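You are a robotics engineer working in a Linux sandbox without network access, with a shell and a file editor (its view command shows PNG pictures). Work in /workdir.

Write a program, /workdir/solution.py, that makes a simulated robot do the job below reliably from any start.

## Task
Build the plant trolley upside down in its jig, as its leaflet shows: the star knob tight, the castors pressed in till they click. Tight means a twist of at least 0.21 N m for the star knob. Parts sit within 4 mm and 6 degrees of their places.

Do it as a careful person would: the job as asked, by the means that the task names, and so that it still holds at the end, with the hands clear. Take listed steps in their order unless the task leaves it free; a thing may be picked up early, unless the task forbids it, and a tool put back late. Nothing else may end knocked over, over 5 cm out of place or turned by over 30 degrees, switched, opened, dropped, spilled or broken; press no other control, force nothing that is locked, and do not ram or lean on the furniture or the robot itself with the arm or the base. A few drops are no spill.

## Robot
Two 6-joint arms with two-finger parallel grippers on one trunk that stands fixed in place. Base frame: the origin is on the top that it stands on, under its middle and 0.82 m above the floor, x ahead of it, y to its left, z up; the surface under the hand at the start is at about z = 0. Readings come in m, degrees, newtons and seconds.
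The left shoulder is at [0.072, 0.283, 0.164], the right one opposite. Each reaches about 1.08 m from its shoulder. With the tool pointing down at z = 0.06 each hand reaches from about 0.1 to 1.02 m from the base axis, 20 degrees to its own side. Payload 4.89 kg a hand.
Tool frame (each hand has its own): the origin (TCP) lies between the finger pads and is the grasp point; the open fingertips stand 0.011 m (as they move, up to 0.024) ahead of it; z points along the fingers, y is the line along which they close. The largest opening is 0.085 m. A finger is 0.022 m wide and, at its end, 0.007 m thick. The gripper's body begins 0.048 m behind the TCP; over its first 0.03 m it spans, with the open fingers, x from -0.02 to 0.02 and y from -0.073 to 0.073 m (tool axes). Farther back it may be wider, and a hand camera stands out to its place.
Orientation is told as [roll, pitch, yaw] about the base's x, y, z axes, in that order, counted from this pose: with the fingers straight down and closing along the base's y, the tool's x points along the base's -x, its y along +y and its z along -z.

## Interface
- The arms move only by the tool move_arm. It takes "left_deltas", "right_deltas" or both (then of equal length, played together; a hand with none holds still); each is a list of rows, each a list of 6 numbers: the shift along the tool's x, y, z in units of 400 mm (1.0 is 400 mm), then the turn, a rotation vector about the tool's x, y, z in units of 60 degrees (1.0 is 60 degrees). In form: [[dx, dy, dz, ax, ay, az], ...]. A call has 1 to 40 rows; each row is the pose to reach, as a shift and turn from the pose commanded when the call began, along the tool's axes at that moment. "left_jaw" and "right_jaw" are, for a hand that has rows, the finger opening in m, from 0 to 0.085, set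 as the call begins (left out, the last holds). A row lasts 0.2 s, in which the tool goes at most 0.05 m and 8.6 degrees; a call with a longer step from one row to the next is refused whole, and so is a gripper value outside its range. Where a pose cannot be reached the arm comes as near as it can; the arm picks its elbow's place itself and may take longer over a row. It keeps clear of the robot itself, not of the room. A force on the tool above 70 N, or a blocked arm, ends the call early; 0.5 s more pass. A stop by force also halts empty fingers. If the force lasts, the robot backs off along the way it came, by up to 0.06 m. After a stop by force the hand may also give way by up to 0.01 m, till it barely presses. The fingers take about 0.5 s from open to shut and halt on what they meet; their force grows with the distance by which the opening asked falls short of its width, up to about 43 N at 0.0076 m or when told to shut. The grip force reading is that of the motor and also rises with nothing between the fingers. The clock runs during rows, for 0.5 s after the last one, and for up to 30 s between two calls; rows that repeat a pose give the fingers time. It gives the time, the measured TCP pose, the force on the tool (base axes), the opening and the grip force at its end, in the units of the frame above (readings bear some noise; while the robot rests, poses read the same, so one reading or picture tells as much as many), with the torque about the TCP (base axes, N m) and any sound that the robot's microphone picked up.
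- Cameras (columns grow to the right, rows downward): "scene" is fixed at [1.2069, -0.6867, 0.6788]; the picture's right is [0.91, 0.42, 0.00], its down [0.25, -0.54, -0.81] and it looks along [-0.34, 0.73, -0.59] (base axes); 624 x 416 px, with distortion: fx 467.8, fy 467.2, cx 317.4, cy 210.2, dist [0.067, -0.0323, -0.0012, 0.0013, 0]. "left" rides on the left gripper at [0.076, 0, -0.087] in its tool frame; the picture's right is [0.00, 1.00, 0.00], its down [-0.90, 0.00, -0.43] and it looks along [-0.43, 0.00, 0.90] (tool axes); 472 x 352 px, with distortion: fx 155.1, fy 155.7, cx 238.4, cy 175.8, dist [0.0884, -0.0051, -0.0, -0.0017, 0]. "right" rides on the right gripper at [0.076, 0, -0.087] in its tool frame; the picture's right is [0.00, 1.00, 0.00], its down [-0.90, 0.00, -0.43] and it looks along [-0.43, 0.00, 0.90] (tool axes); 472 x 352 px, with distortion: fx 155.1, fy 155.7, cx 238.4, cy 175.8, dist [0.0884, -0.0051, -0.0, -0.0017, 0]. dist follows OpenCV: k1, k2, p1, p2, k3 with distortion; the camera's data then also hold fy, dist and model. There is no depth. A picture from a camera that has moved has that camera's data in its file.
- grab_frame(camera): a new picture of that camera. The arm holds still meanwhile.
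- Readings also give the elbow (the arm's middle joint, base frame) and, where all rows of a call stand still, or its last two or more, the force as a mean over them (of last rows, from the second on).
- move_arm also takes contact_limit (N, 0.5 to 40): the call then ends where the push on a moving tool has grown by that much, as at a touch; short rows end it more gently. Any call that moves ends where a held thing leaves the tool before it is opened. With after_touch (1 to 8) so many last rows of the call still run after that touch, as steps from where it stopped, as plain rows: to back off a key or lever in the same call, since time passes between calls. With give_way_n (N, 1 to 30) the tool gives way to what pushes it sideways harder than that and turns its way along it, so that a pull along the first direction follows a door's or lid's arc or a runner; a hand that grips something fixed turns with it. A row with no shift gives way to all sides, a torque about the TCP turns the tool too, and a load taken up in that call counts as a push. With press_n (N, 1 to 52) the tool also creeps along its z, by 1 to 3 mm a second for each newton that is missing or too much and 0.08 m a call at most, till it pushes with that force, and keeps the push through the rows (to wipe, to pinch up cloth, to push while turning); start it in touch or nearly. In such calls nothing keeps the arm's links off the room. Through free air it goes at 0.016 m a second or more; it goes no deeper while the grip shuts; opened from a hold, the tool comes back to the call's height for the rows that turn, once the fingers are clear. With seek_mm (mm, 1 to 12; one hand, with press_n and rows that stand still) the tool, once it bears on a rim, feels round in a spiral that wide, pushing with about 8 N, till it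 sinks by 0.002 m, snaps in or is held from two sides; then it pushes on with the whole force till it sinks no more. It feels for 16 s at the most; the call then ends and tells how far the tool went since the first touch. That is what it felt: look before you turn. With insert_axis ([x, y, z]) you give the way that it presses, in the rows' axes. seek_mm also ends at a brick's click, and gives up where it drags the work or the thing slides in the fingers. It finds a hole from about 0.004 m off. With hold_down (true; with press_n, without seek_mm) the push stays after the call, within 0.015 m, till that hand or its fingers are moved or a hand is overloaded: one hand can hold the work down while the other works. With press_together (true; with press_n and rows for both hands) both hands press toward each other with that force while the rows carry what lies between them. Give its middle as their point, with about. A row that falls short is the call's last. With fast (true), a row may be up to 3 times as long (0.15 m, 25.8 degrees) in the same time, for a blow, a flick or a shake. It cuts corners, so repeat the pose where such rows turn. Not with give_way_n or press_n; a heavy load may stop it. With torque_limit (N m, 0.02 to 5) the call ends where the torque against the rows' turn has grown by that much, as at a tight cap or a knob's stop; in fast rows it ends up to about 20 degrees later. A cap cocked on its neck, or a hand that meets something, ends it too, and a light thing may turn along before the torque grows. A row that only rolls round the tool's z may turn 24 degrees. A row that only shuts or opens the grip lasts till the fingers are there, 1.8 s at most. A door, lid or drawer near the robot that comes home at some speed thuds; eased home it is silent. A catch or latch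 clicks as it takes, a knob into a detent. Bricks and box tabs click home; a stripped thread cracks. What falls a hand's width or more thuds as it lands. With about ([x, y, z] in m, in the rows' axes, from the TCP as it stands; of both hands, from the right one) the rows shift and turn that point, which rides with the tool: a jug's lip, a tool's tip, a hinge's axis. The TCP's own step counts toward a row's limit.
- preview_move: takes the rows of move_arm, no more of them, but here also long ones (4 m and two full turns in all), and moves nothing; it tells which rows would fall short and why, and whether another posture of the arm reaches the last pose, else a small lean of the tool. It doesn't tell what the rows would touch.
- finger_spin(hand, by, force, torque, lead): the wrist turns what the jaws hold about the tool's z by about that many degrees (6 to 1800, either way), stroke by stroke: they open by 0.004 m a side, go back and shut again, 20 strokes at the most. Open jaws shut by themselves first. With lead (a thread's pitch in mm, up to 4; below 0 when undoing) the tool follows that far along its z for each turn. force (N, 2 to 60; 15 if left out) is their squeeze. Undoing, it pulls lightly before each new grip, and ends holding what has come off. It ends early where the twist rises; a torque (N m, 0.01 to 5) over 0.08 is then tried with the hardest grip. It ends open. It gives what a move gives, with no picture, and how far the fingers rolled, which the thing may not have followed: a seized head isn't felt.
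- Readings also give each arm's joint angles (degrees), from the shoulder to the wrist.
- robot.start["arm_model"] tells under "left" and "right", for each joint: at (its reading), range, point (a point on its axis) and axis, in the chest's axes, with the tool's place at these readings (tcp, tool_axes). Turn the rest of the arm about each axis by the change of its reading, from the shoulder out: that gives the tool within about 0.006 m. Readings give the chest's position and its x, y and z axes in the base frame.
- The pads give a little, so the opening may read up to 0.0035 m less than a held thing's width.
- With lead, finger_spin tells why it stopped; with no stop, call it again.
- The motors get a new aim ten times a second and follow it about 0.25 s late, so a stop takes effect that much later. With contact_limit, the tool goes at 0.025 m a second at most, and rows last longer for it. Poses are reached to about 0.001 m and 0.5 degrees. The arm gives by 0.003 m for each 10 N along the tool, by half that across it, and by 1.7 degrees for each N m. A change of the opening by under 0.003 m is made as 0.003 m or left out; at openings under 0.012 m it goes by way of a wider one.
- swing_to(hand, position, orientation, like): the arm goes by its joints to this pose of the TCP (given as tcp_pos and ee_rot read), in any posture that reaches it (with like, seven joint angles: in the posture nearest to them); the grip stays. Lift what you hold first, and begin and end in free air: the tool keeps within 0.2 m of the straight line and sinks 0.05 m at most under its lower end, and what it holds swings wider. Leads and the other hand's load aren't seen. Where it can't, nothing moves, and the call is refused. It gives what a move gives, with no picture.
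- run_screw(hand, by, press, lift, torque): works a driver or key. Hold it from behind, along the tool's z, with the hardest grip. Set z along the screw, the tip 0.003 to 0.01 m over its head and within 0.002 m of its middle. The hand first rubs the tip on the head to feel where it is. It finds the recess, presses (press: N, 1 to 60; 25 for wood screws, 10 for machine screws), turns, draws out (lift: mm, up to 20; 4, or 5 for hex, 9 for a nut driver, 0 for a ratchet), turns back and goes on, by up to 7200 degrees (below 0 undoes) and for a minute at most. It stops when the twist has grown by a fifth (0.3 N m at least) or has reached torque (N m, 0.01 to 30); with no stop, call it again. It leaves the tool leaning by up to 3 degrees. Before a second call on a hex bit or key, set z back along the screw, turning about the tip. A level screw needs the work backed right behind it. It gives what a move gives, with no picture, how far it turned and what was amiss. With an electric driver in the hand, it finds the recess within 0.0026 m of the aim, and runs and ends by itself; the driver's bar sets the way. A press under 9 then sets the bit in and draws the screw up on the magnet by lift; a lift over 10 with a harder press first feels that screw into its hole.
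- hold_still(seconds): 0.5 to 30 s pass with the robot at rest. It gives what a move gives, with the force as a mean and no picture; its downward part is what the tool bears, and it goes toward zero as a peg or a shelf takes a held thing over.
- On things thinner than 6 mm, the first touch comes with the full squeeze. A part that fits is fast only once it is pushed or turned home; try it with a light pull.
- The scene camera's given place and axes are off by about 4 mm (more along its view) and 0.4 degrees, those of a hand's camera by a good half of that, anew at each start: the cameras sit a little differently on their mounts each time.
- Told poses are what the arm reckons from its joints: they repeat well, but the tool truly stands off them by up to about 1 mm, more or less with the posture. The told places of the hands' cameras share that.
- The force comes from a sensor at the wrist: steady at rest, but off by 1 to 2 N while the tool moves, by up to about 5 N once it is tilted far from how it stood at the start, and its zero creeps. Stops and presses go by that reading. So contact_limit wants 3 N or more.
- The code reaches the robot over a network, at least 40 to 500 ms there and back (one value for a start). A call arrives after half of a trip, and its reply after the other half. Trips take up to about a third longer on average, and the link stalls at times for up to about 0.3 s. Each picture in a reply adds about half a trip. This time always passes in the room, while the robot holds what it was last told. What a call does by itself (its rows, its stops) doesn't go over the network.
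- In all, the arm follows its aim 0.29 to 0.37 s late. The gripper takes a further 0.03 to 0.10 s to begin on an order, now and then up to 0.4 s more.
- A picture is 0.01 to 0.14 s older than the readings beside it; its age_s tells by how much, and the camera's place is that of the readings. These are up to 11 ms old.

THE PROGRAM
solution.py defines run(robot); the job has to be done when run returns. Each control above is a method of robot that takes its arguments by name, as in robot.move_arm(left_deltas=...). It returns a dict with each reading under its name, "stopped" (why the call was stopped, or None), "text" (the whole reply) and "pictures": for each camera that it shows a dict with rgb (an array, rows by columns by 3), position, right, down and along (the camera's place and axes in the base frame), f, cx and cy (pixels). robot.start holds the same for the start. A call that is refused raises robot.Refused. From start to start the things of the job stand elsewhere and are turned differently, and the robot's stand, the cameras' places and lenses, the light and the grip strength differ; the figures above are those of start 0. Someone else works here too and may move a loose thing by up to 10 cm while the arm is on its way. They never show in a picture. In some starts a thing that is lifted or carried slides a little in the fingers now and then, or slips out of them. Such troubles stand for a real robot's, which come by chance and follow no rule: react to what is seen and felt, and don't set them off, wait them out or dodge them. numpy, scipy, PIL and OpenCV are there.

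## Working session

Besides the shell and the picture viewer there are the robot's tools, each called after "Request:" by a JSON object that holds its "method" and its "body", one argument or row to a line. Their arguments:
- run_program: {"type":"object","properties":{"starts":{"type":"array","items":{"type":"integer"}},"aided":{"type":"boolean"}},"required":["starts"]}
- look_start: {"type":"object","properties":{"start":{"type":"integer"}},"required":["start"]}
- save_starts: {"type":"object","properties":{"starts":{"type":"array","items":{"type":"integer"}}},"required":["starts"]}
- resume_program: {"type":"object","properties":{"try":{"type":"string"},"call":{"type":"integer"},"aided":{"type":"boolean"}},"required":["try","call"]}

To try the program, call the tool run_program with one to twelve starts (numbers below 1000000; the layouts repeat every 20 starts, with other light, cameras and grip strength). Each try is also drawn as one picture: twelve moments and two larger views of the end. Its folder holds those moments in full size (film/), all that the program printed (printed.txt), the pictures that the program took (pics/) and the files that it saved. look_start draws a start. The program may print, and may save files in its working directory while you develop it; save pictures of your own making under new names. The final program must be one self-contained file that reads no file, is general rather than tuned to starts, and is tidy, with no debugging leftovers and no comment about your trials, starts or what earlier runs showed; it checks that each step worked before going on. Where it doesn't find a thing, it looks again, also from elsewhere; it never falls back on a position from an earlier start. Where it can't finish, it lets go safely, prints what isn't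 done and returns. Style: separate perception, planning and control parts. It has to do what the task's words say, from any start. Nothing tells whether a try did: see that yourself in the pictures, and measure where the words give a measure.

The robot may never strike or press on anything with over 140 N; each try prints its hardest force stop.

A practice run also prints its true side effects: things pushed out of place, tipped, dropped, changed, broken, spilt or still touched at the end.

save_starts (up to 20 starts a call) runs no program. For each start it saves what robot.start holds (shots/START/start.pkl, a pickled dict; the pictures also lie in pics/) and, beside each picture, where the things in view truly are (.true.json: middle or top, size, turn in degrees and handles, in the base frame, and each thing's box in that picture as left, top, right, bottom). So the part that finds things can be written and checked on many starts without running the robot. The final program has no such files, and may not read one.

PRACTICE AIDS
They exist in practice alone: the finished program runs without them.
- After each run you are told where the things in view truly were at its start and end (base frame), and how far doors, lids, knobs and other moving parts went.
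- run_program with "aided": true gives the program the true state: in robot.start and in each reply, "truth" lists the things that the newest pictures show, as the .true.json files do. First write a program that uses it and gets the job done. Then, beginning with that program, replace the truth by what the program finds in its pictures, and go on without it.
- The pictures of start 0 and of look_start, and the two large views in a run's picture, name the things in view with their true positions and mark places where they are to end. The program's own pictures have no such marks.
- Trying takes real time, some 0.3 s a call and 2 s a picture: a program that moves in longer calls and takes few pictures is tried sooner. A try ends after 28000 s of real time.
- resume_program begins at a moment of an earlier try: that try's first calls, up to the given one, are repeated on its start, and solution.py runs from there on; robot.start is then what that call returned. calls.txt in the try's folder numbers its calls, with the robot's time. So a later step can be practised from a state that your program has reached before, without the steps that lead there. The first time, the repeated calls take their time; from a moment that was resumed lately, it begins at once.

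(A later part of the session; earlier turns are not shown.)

View /workdir/pics/leaf1.png

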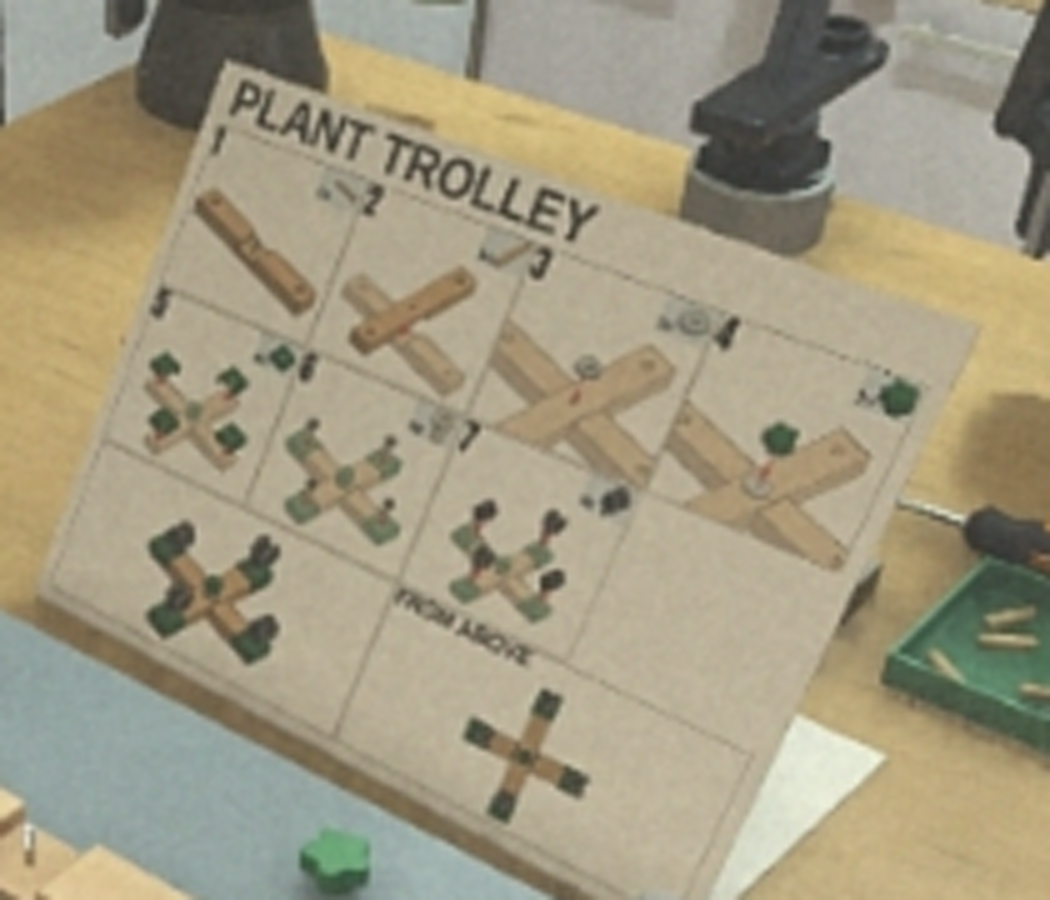

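View /workdir/pics/m6.png

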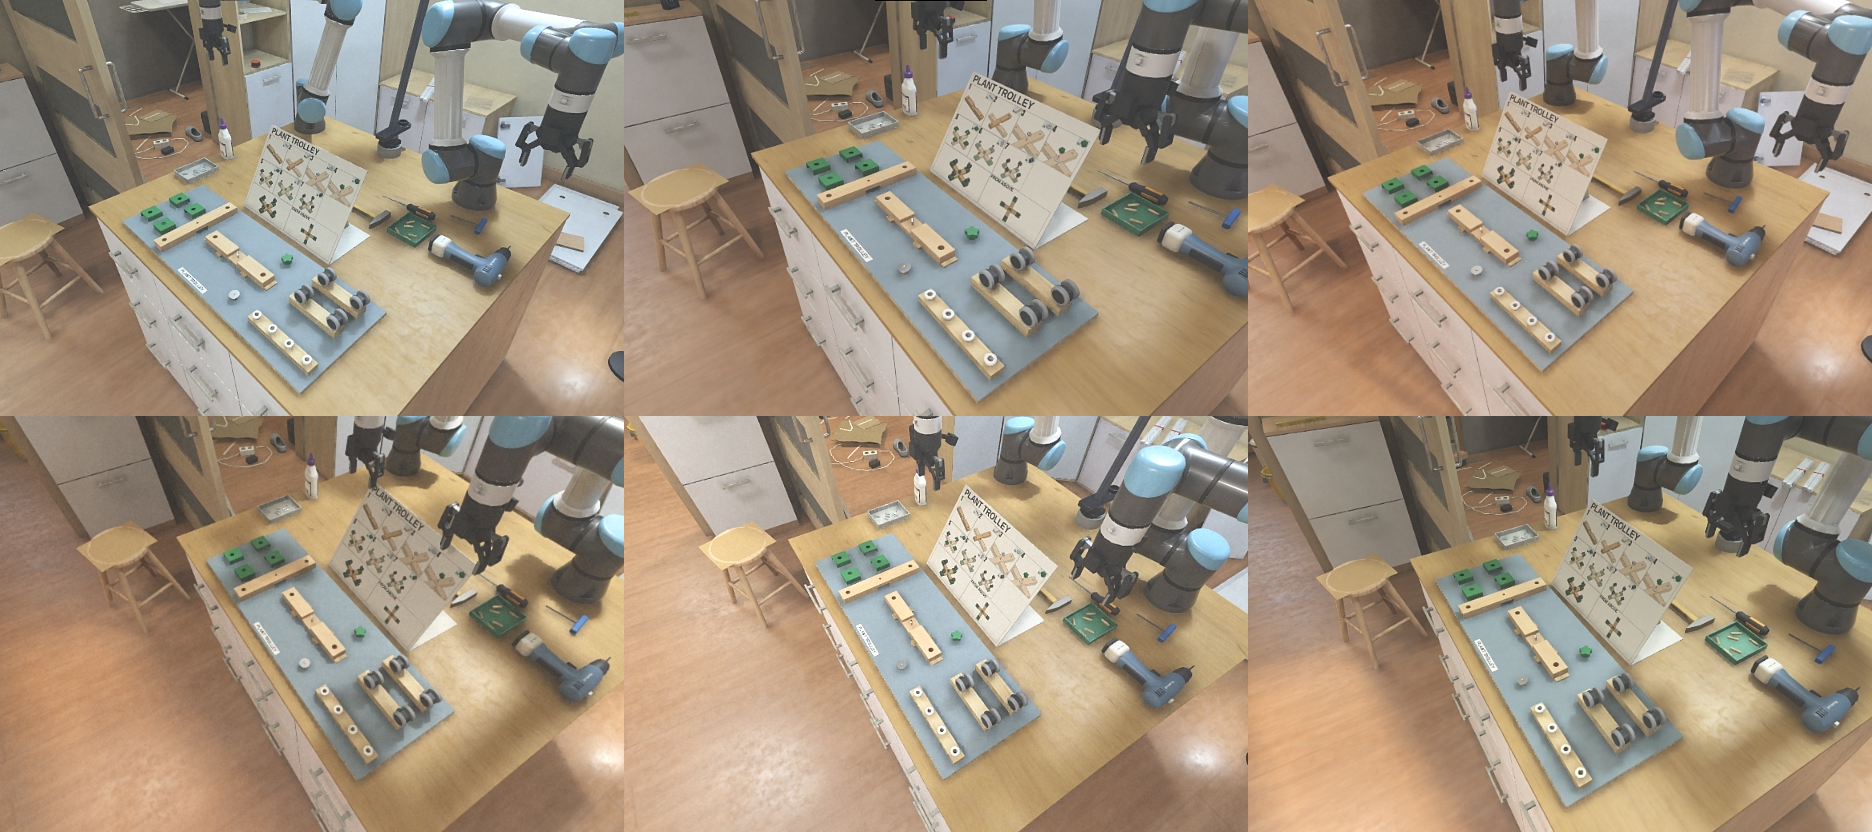

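View /workdir/pics/m12.png

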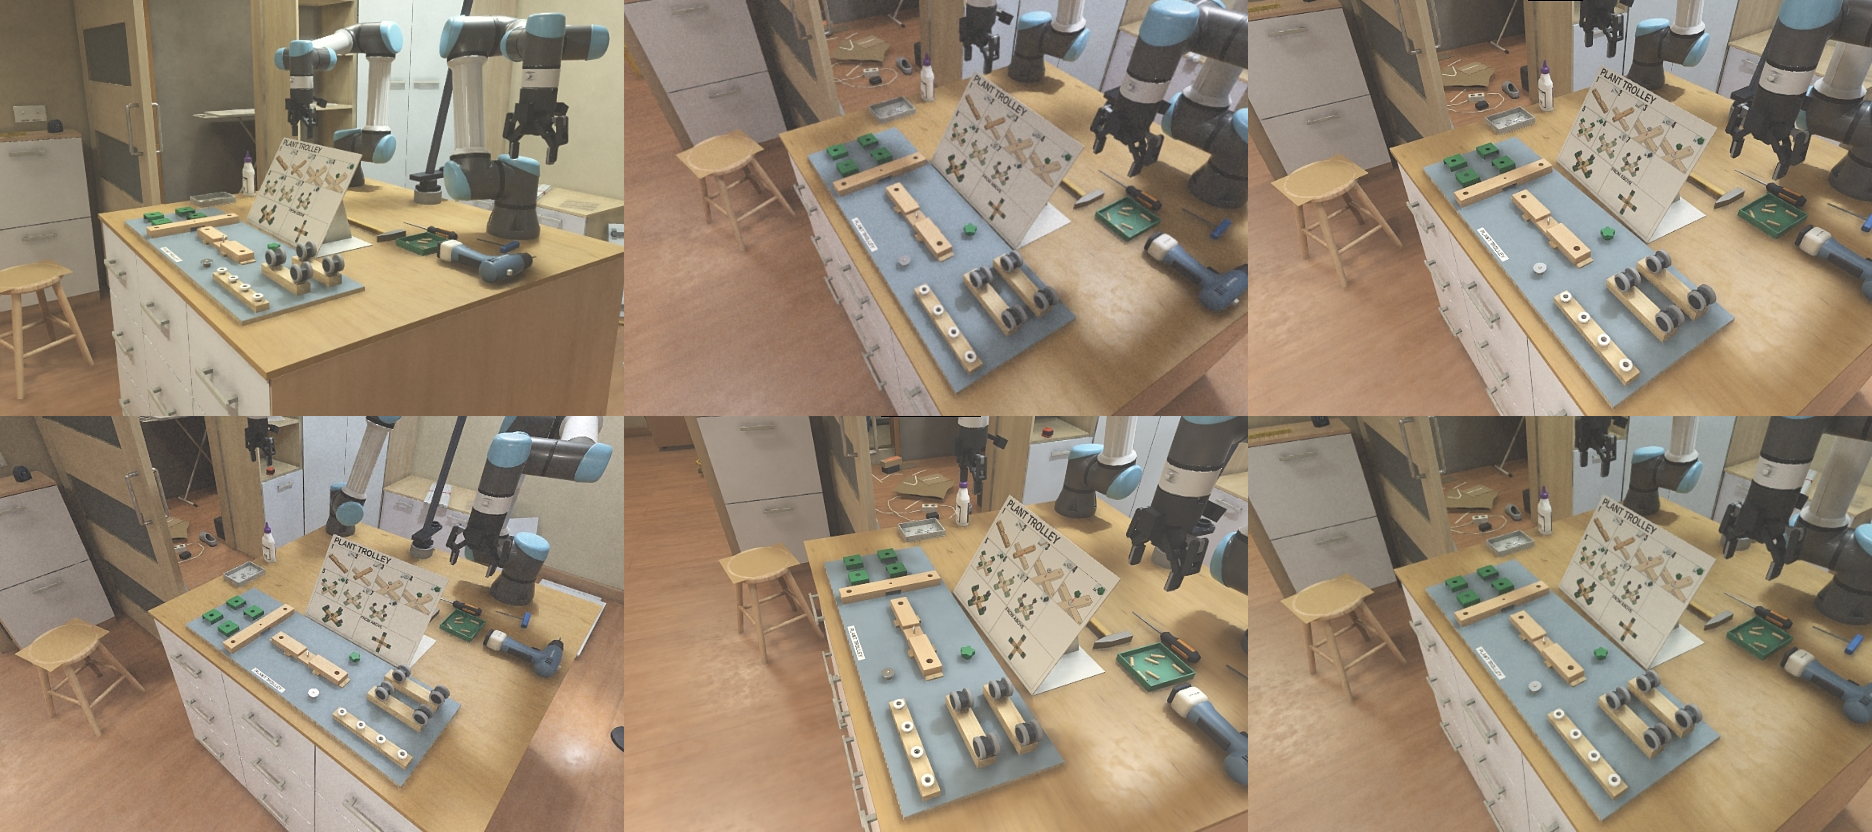

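```bash
mkdir -p /workdir/dev; cd /workdir; cat > dev/base.py <<'EOF'
import numpy as np, cv2, pickle, time
from scipy.spatial.transform import Rotation as Rot
R0 = np.diag([-1.0, 1.0, -1.0])
def rot_of(rpy): return Rot.from_euler('xyz', rpy, degrees=True).as_matrix() @ R0
def down(yaw, pitch=0, roll=0): return rot_of([roll, pitch, yaw])
class Arm:
    def __init__(s, robot, name, st):
        s.r, s.n = robot, name
        s.take(st); s.cp, s.cR = s.p.copy(), s.R.copy()
    def take(s, o):
        n = s.n; s.o = o
        s.p = np.array(o[n+'_tcp_pos']); s.R = rot_of(o[n+'_ee_rot'])
        s.f = np.array(o[n+'_ft_force']); s.t = np.array(o[n+'_torque']); s.w = o[n+'_width']
    def sync(s): s.cp, s.cR = s.p.copy(), s.R.copy()
    def rows(s, way, step=0.04, ang=8):
        rows = []; p, R = s.cp, s.cR
        for q, Q in way:
            q = np.array(q, float); Q = R if Q is None else Q
            rv = Rot.from_matrix(R.T @ Q).as_rotvec()
            n = max(1, int(np.ceil(max(np.linalg.norm(q-p)/step, np.degrees(np.linalg.norm(rv))/ang))))
            for i in range(1, n+1):
                pi = p + (q-p)*i/n; Ri = R @ Rot.from_rotvec(rv*i/n).as_matrix()
                rows.append(list(s.cR.T @ (pi-s.cp)/0.4) + list(np.degrees(Rot.from_matrix(s.cR.T @ Ri).as_rotvec())/60))
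            p, R = q, Q
        return rows, p, R
    def go(s, *way, jaw=None, step=0.04, ang=8, hold=0, quiet=False, **kw):
        rows, p, R = s.rows(way, step, ang)
        rows += [rows[-1]]*hold
        a = {s.n+'_deltas': [[float(x) for x in r] for r in rows]}
        if jaw is not None: a[s.n+'_jaw'] = float(jaw)
        o = s.r.move_arm(**a, **kw); s.take(o)
        if o['stopped'] or kw.get('press_n') or kw.get('give_way_n'): s.sync()
        else: s.cp, s.cR = p, R
        if not quiet: s.say(o)
        return o
    def say(s, o):
        extra = [l for l in o['text'].split('\n') if not l.startswith(('left_', 'right_', 'chest', 'time'))]
        print(s.n, 't=%.1f' % o['time'], 'p', s.p, 'err', np.round((s.p-s.cp)*1000, 1), 'rot', o[s.n+'_ee_rot'], 'F', s.f, 'T', s.t, 'w', s.w, 'g', o[s.n+'_grasp_force'], 'STOP' if o['stopped'] else '', o['stopped'] or '', extra, list(o.get('pictures', {})))
    def grip(s, w, n=3): return s.go((s.cp, s.cR), jaw=w, hold=n-1)
    def snap(s, cam=None):
        o = s.r.grab_frame(camera=cam or s.n)
        return o['pictures'][cam or s.n]
EOF
cat > dev/e1.py <<'EOF'
def run(robot):
    st = robot.start
    L, R = Arm(robot, 'left', st), Arm(robot, 'right', st)
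    for t in st['truth']: print(t)
    o = L.go(([0.62, 0.33, 0.36], down(0)))
    print(o['text']); print(o.keys())
    L.go(([0.80, 0.33, 0.25], down(0)))
    L.snap()
    L.go(([0.83, 0.40, 0.14], down(0)))
    L.snap()
    L.go(([0.955, 0.395, 0.09], down(0)))
    L.snap()
    L.go(([0.95, 0.2, 0.07], down(0)))
    L.snap()
    L.go(([0.855, 0.07, 0.10], down(0)))
    L.snap()
    L.go(([0.80, 0.2, 0.12], down(0)), ([0.76, 0.2, 0.07], down(-90)))
    L.snap()
    L.go(([0.855, 0.07, 0.10], down(-90)))
    L.snap()
    L.go(([0.78, 0.15, 0.24], down(-170)))
    L.snap()
    L.go(([0.70, 0.18, 0.18], down(-170,-20)))
    L.snap()
    L.go(([0.70, 0.02, 0.18], down(-170,-20)))
    L.snap()
    L.go(([0.80, 0.4, 0.3], down(-90)))
    R.go(([0.57, -0.18, 0.36], down(0)), ([0.85, -0.25, 0.3], down(0)), ([0.87, -0.25, 0.12], down(0)))
    R.snap()
    R.go(([0.87, -0.25, 0.09], down(90)))
    R.snap()
    R.go(([0.87, -0.25, 0.09], down(170)))
    R.snap()
EOF
cat dev/base.py dev/e1.py > solution.py
```

```text
(no output)
```

Request:
{"method": "run_program", "body": {
  "starts": [0],
  "aided": true
}}

```text
start 0: the program ran to its end; ended at 42 s after 28 calls; force stops 0; side effects: none; picture: runs/003_start0/film.png
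truly, at the start (base frame, m): cross beam middle [0.855, -0.125, 0.024], turned 180.0 degrees; wide washer middle [0.95, 0.2, 0.026], turned 90.0 degrees; end guard middle [0.926, -0.295, 0.021], turned 180.0 degrees; castor socket middle [0.955, 0.305, 0.027], turned 90.0 degrees; end guard middle [0.93, -0.204, 0.021], turned 90.0 degrees; castor socket middle [0.955, 0.365, 0.027], turned 90.0 degrees; end guard middle [0.82, -0.299, 0.021], turned -90.0 degrees; castor socket middle [0.955, 0.425, 0.027], turned 90.0 degrees; end guard middle [0.816, -0.207, 0.021], turned 180.0 degrees; castor socket middle [0.955, 0.485, 0.027], turned 90.0 degrees; star knob middle [0.76, 0.2, 0.023], turned 90.0 degrees; twin castor middle [0.755, 0.354, 0.049], turned 90.0 degrees; twin castor middle [0.755, 0.469, 0.049], turned 90.0 degrees; twin castor middle [0.84, 0.354, 0.049], turned 90.0 degrees; twin castor middle [0.84, 0.469, 0.049], turned 90.0 degrees; pencil middle [0.425, -0.14, 0.004], turned -95.0 degrees
truly, at the end (base frame, m): cross beam middle [0.855, -0.125, 0.024], turned 180.0 degrees; wide washer middle [0.95, 0.2, 0.026], turned 90.0 degrees; end guard middle [0.926, -0.295, 0.021], turned 180.0 degrees; castor socket middle [0.955, 0.305, 0.027], turned 90.0 degrees; end guard middle [0.93, -0.204, 0.021], turned 90.0 degrees; castor socket middle [0.955, 0.365, 0.027], turned 90.0 degrees; end guard middle [0.82, -0.299, 0.021], turned -90.0 degrees; castor socket middle [0.955, 0.425, 0.027], turned 90.0 degrees; end guard middle [0.816, -0.207, 0.021], turned 180.0 degrees; castor socket middle [0.955, 0.485, 0.027], turned 90.0 degrees; star knob middle [0.76, 0.2, 0.023], turned 90.0 degrees; twin castor middle [0.755, 0.354, 0.049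], turned 90.0 degrees; twin castor middle [0.755, 0.469, 0.049], turned 90.0 degrees; twin castor middle [0.84, 0.354, 0.049], turned 90.0 degrees; twin castor middle [0.84, 0.469, 0.049], turned 90.0 degrees; island left top drawer middle [0.849, -0.316, -0.17], slid to 0.0 (shut 0.0, open 0.351)
truly, parts that move: island right top drawer slides from 0 (shut) to 351 (open) mm: 0 at the start, 0 to 0 on the way, 0 at the end; island left top drawer slides from 0 (shut) to 351 (open) mm: 0 at the start, 0 to 0 on the way, 0 at the end
eft t=7.4 p [0.9541 0.3954 0.09  ] err [-0.9  0.4  0. ] rot [0.0, 0.1, -0.1] F [ 0.1  0.1 -0.1] T [-0.02  0.01  0.01] w 0.0852 g 0.1   ["left joints allow a turn about the tool's z of: [160.0, -180.0]"] []
left t=10.3 p [0.9478 0.2014 0.07  ] err [-2.2  1.4  0. ] rot [0.1, -0.3, -0.1] F [-0.3  0.3 -0.4] T [-0.04 -0.02  0.  ] w 0.0852 g 0.0   ["left joints allow a turn about the tool's z of: [0.0, 0.0]"] []
left t=12.5 p [0.8546 0.0701 0.0999] err [-0.4  0.1 -0.1] rot [0.2, -0.3, 0.0] F [0.5 0.4 0.4] T [-0.07  0.08  0.  ] w 0.0852 g 0.1   ["left joints allow a turn about the tool's z of: [190.0, -160.0]"] []
left t=17.0 p [0.7599 0.2004 0.0696] err [-0.1  0.4 -0.4] rot [0.0, -0.1, -89.9] F [0.5 0.3 0.1] T [-0.03  0.08  0.01] w 0.0852 g 0.0   ["left joints allow a turn about the tool's z of: [90.0, -250.0]"] []
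left t=19.2 p [0.8544 0.0697 0.1002] err [-0.6 -0.3  0.2] rot [-0.1, 0.0, -89.8] F [-0.2  0.  -0.1] T [-0.01 -0.03  0.01] w 0.0852 g 0.1   ["left joints allow a turn about the tool's z of: [100.0, -250.0]"] []
left t=22.7 p [0.7799 0.1509 0.2395] err [-0.1  0.9 -0.5] rot [0.3, 0.2, -169.9] F [0. 0. 0.] T [-0.01  0.01  0.02] w 0.0852 g 0.1   ["left joints allow a turn about the tool's z of: [10.0, -330.0]"] []
left t=24.6 p [0.6991 0.1803 0.1808] err [-0.9  0.3  0.8] rot [0.0, -20.0, -169.8] F [ 0.1 -0.2  0.1] T [ 0.05  0.01 -0.01] w 0.0852 g 0.0   ["left joints allow a turn about the tool's z of: [10.0, -330.0]"] []
left t=26.6 p [0.6997 0.0198 0.1798] err [-0.3 -0.2 -0.2] rot [-0.2, -20.0, -169.8] F [-1.1 -0.2  0.1] T [ 0.03 -0.13  0.  ] w 0.0852 g 0.1   ["left joints allow a turn about the tool's z of: [20.0, -320.0]"] []
left t=30.2 p [0.7997 0.4007 0.3   ] err [-0.3  0.7  0. ] rot [-0.2, 0.1, -89.8] F [ 0.2  0.1 -0.1] T [-0.02  0.02  0.  ] w 0.0852 g 0.1   ["left joints allow a turn about the tool's z of: [70.0, -270.0]"] []
right t=34.3 p [ 0.8698 -0.25    0.1201] err [-0.2  0.   0.1] rot [0.1, 0.1, 0.0] F [-0.2 -0.2  0.3] T [ 0.04 -0.02  0.01] w 0.0852 g 0.0   ["right joints allow a turn about the tool's z of: [170.0, -170.0]"] []
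right t=37.9 p [ 0.8695 -0.25    0.0895] err [-0.5  0.  -0.5] rot [0.3, 0.1, 90.0] F [ 0.2 -0.4  0.6] T [0.07 0.03 0.  ] w 0.0852 g 0.1   ["right joints allow a turn about the tool's z of: [260.0, -80.0]"] []
right t=41.4 p [ 0.8695 -0.2501  0.0899] err [-0.5 -0.1 -0.1] rot [-0.1, -0.3, 170.1] F [-0.1 -0.4 -0.1] T [ 0.07 -0.01  0.01] w 0.0852 g 0.0   ["right joints allow a turn about the tool's z of: [340.0, 0.0]"] []
```

```bash
cd /workdir; ls runs/003_start0 runs/003_start0/pics; head -c 5000 runs/003_start0/printed.txt | tail -c 2600; cat runs/003_start0/calls.txt | cut -c1-150 | head -8
cat > dev/mont.py <<'EOF'
import sys,cv2,numpy as np
# mont.py out scale cols files...
out,sc,cols=sys.argv[1],float(sys.argv[2]),int(sys.argv[3])
ims=[]
for f in sys.argv[4:]:
    box=None
    if '@' in f: f,b=f.split('@'); box=list(map(int,b.split(',')))
    im=cv2.imread(f)
    if box: im=im[box[1]:box[3],box[0]:box[2]]
    im=cv2.resize(im,None,fx=sc,fy=sc,interpolation=cv2.INTER_CUBIC)
    cv2.putText(im,f.split('/')[-1],(3,14),0,0.5,(0,255,255),1)
    ims.append(im)
h=max(i.shape[0] for i in ims); w=max(i.shape[1] for i in ims)
ims=[cv2.copyMakeBorder(i,0,h-i.shape[0],0,w-i.shape[1],0) for i in ims]
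while len(ims)%cols: ims.append(np.zeros_like(ims[0]))
cv2.imwrite(out,np.vstack([np.hstack(ims[i:i+cols]) for i in range(0,len(ims),cols)]))
EOF
```

```text
runs/003_start0:
calls.txt
film
film.png
pics
printed.txt
solution.py

runs/003_start0/pics:
000_left.json
000_left.png
000_right.json
000_right.png
000_scene.json
000_scene.png
003_left.json
003_left.png
006_left.json
006_left.png
008_left.json
008_left.png
010_left.json
010_left.png
013_left.json
013_left.png
016_left.json
016_left.png
018_left.json
018_left.png
021_left.json
021_left.png
023_left.json
023_left.png
025_left.json
025_left.png
029_right.json
029_right.png
032_right.json
032_right.png
034_right.json
034_right.png
s allow a turn about the tool's z of: [170.0, -180.0]"] []
time: 1.2
left_tcp_pos: [0.6195, 0.3305, 0.3602]
left_ee_rot: [0.0, -0.1, -0.1]
left_ft_force: [0.1, 0.1, -0.1]
left_torque: [-0.04, 0.0, 0.0]
left_width: 0.0852
left_grasp_force: 0.0
left_joint angles: [-4.6, 7.9, 0.0, 79.6, 87.6, 90.0, -4.7]
left_elbow: [0.1189, 0.418, 0.5848]
right_tcp_pos: [0.571, -0.1778, 0.2654]
right_ee_rot: [0.0, 0.1, 0.0]
right_ft_force: [0.2, -0.1, -0.1]
right_torque: [0.01, 0.03, 0.0]
right_width: 0.0852
right_grasp_force: 0.0
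right_joint angles: [11.6, 8.8, 0.0, 92.5, 101.2, 90.0, 11.7]
right_elbow: [0.1219, -0.4001, 0.5843]
left joints allow a turn about the tool's z of: [170.0, -180.0]
chest position: [0.0002, 0.0001, 0.1639]
chest axes: [[1.0, 0.0, 0.0], [0.0, 1.0, 0.0], [0.0, 0.0, 1.0]]
dict_keys(['stopped', 'text', 'time', 'left_tcp_pos', 'left_ee_rot', 'left_ft_force', 'left_torque', 'left_width', 'left_grasp_force', 'left_joint angles', 'left_elbow', 'right_tcp_pos', 'right_ee_rot', 'right_ft_force', 'right_torque', 'right_width', 'right_grasp_force', 'right_joint angles', 'right_elbow', "left joints allow a turn about the tool's z of", 'chest position', 'chest axes', 'truth', 'pictures'])
left t=3.3 p [0.8002 0.3303 0.2495] err [ 0.2  0.3 -0.5] rot [0.0, 0.1, -0.1] F [ 0.3  0.5 -0.2] T [-0.09  0.05  0.01] w 0.0852 g 0.1   ["left joints allow a turn about the tool's z of: [170.0, -170.0]"] []
left t=5.3 p [0.8293 0.4003 0.1397] err [-0.7  0.3 -0.3] rot [-0.1, 0.0, -0.1] F [ 0.1 -0.1  0.4] T [0.02 0.02 0.01] w 0.0852 g 0.1   ["left joints allow a turn about the tool's z of: [160.0, -180.0]"] []
left t=7.4 p [0.9541 0.3954 0.09  ] err [-0.9  0.4  0. ] rot [0.0, 0.1, -0.1] F [ 0.1  0.1 -0.1] T [-0.02  0.01  0.01] w 0.0852 g 0.1   ["left joints allow a turn about the tool's z of: [160.0, -180.0]"] []
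left t=10.3 p [0.9478 0.2014 0.07  ] err [-2.2  1.4  0. ] rot [0.1, -0.3, -0.1] F [-0.3  0.3 -0.4] T [-0.04 -0.02  0.  ] w 0.0852 g 0.0   ["left joints allow a turn about the tool's z of: [0.0, 0.0]"] []
left t=12.5 p [0.8546 0.0701 0.0999] err [-0.4  0.1 -0.1] rot [0.2, -0.3, 0.0] F [0.5 0.4 0.4] T [-0.07  0.08  0.  ] w 0.0852 g 0.1   ["left joints allow a turn about the tool's z of: [190.0, -160.0]"] []
left t=17.0 p [0.7599 0.2004 0.0696] err [-0.1  0.4 -0.4] rot [0.0, -0.1, -89.9] F [0.5 0.3 0.1] T [-0.03  0.08  0.01] w 0.0852 g 0.0   ["left joints allow a turn about the tool's z of: [90.0, -250.0]"] []
left t=19.2 p [0.8544 0.0697 0.1002] err [-0.6 -0.3  0.2] rot [-0.1, 0.0, -89.8] F [-0.2  0.  -0.1] T [-0.01 -0.03  0.01] w 0.0852 g 0.1   ["left joints allow a tur1 1.2 s move_arm
2 3.3 s move_arm
3 3.6 s grab_frame
4 5.3 s move_arm
5 5.6 s grab_frame
6 7.4 s move_arm
7 7.6 s grab_frame
8 10.3 s move_arm
```

```bash
cd /workdir; P=runs/003_start0/pics; python3 dev/mont.py pics/a.png 2 2 $P/006_left.png $P/008_left.png $P/010_left.png $P/013_left.png; python3 dev/mont.py pics/b.png 2 2 $P/016_left.png $P/018_left.png $P/023_left.png $P/025_left.png;  python3 dev/mont.py pics/c.png 2 2 $P/021_left.png $P/029_right.png $P/032_right.png $P/034_right.png
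```

```text
(no output)
```

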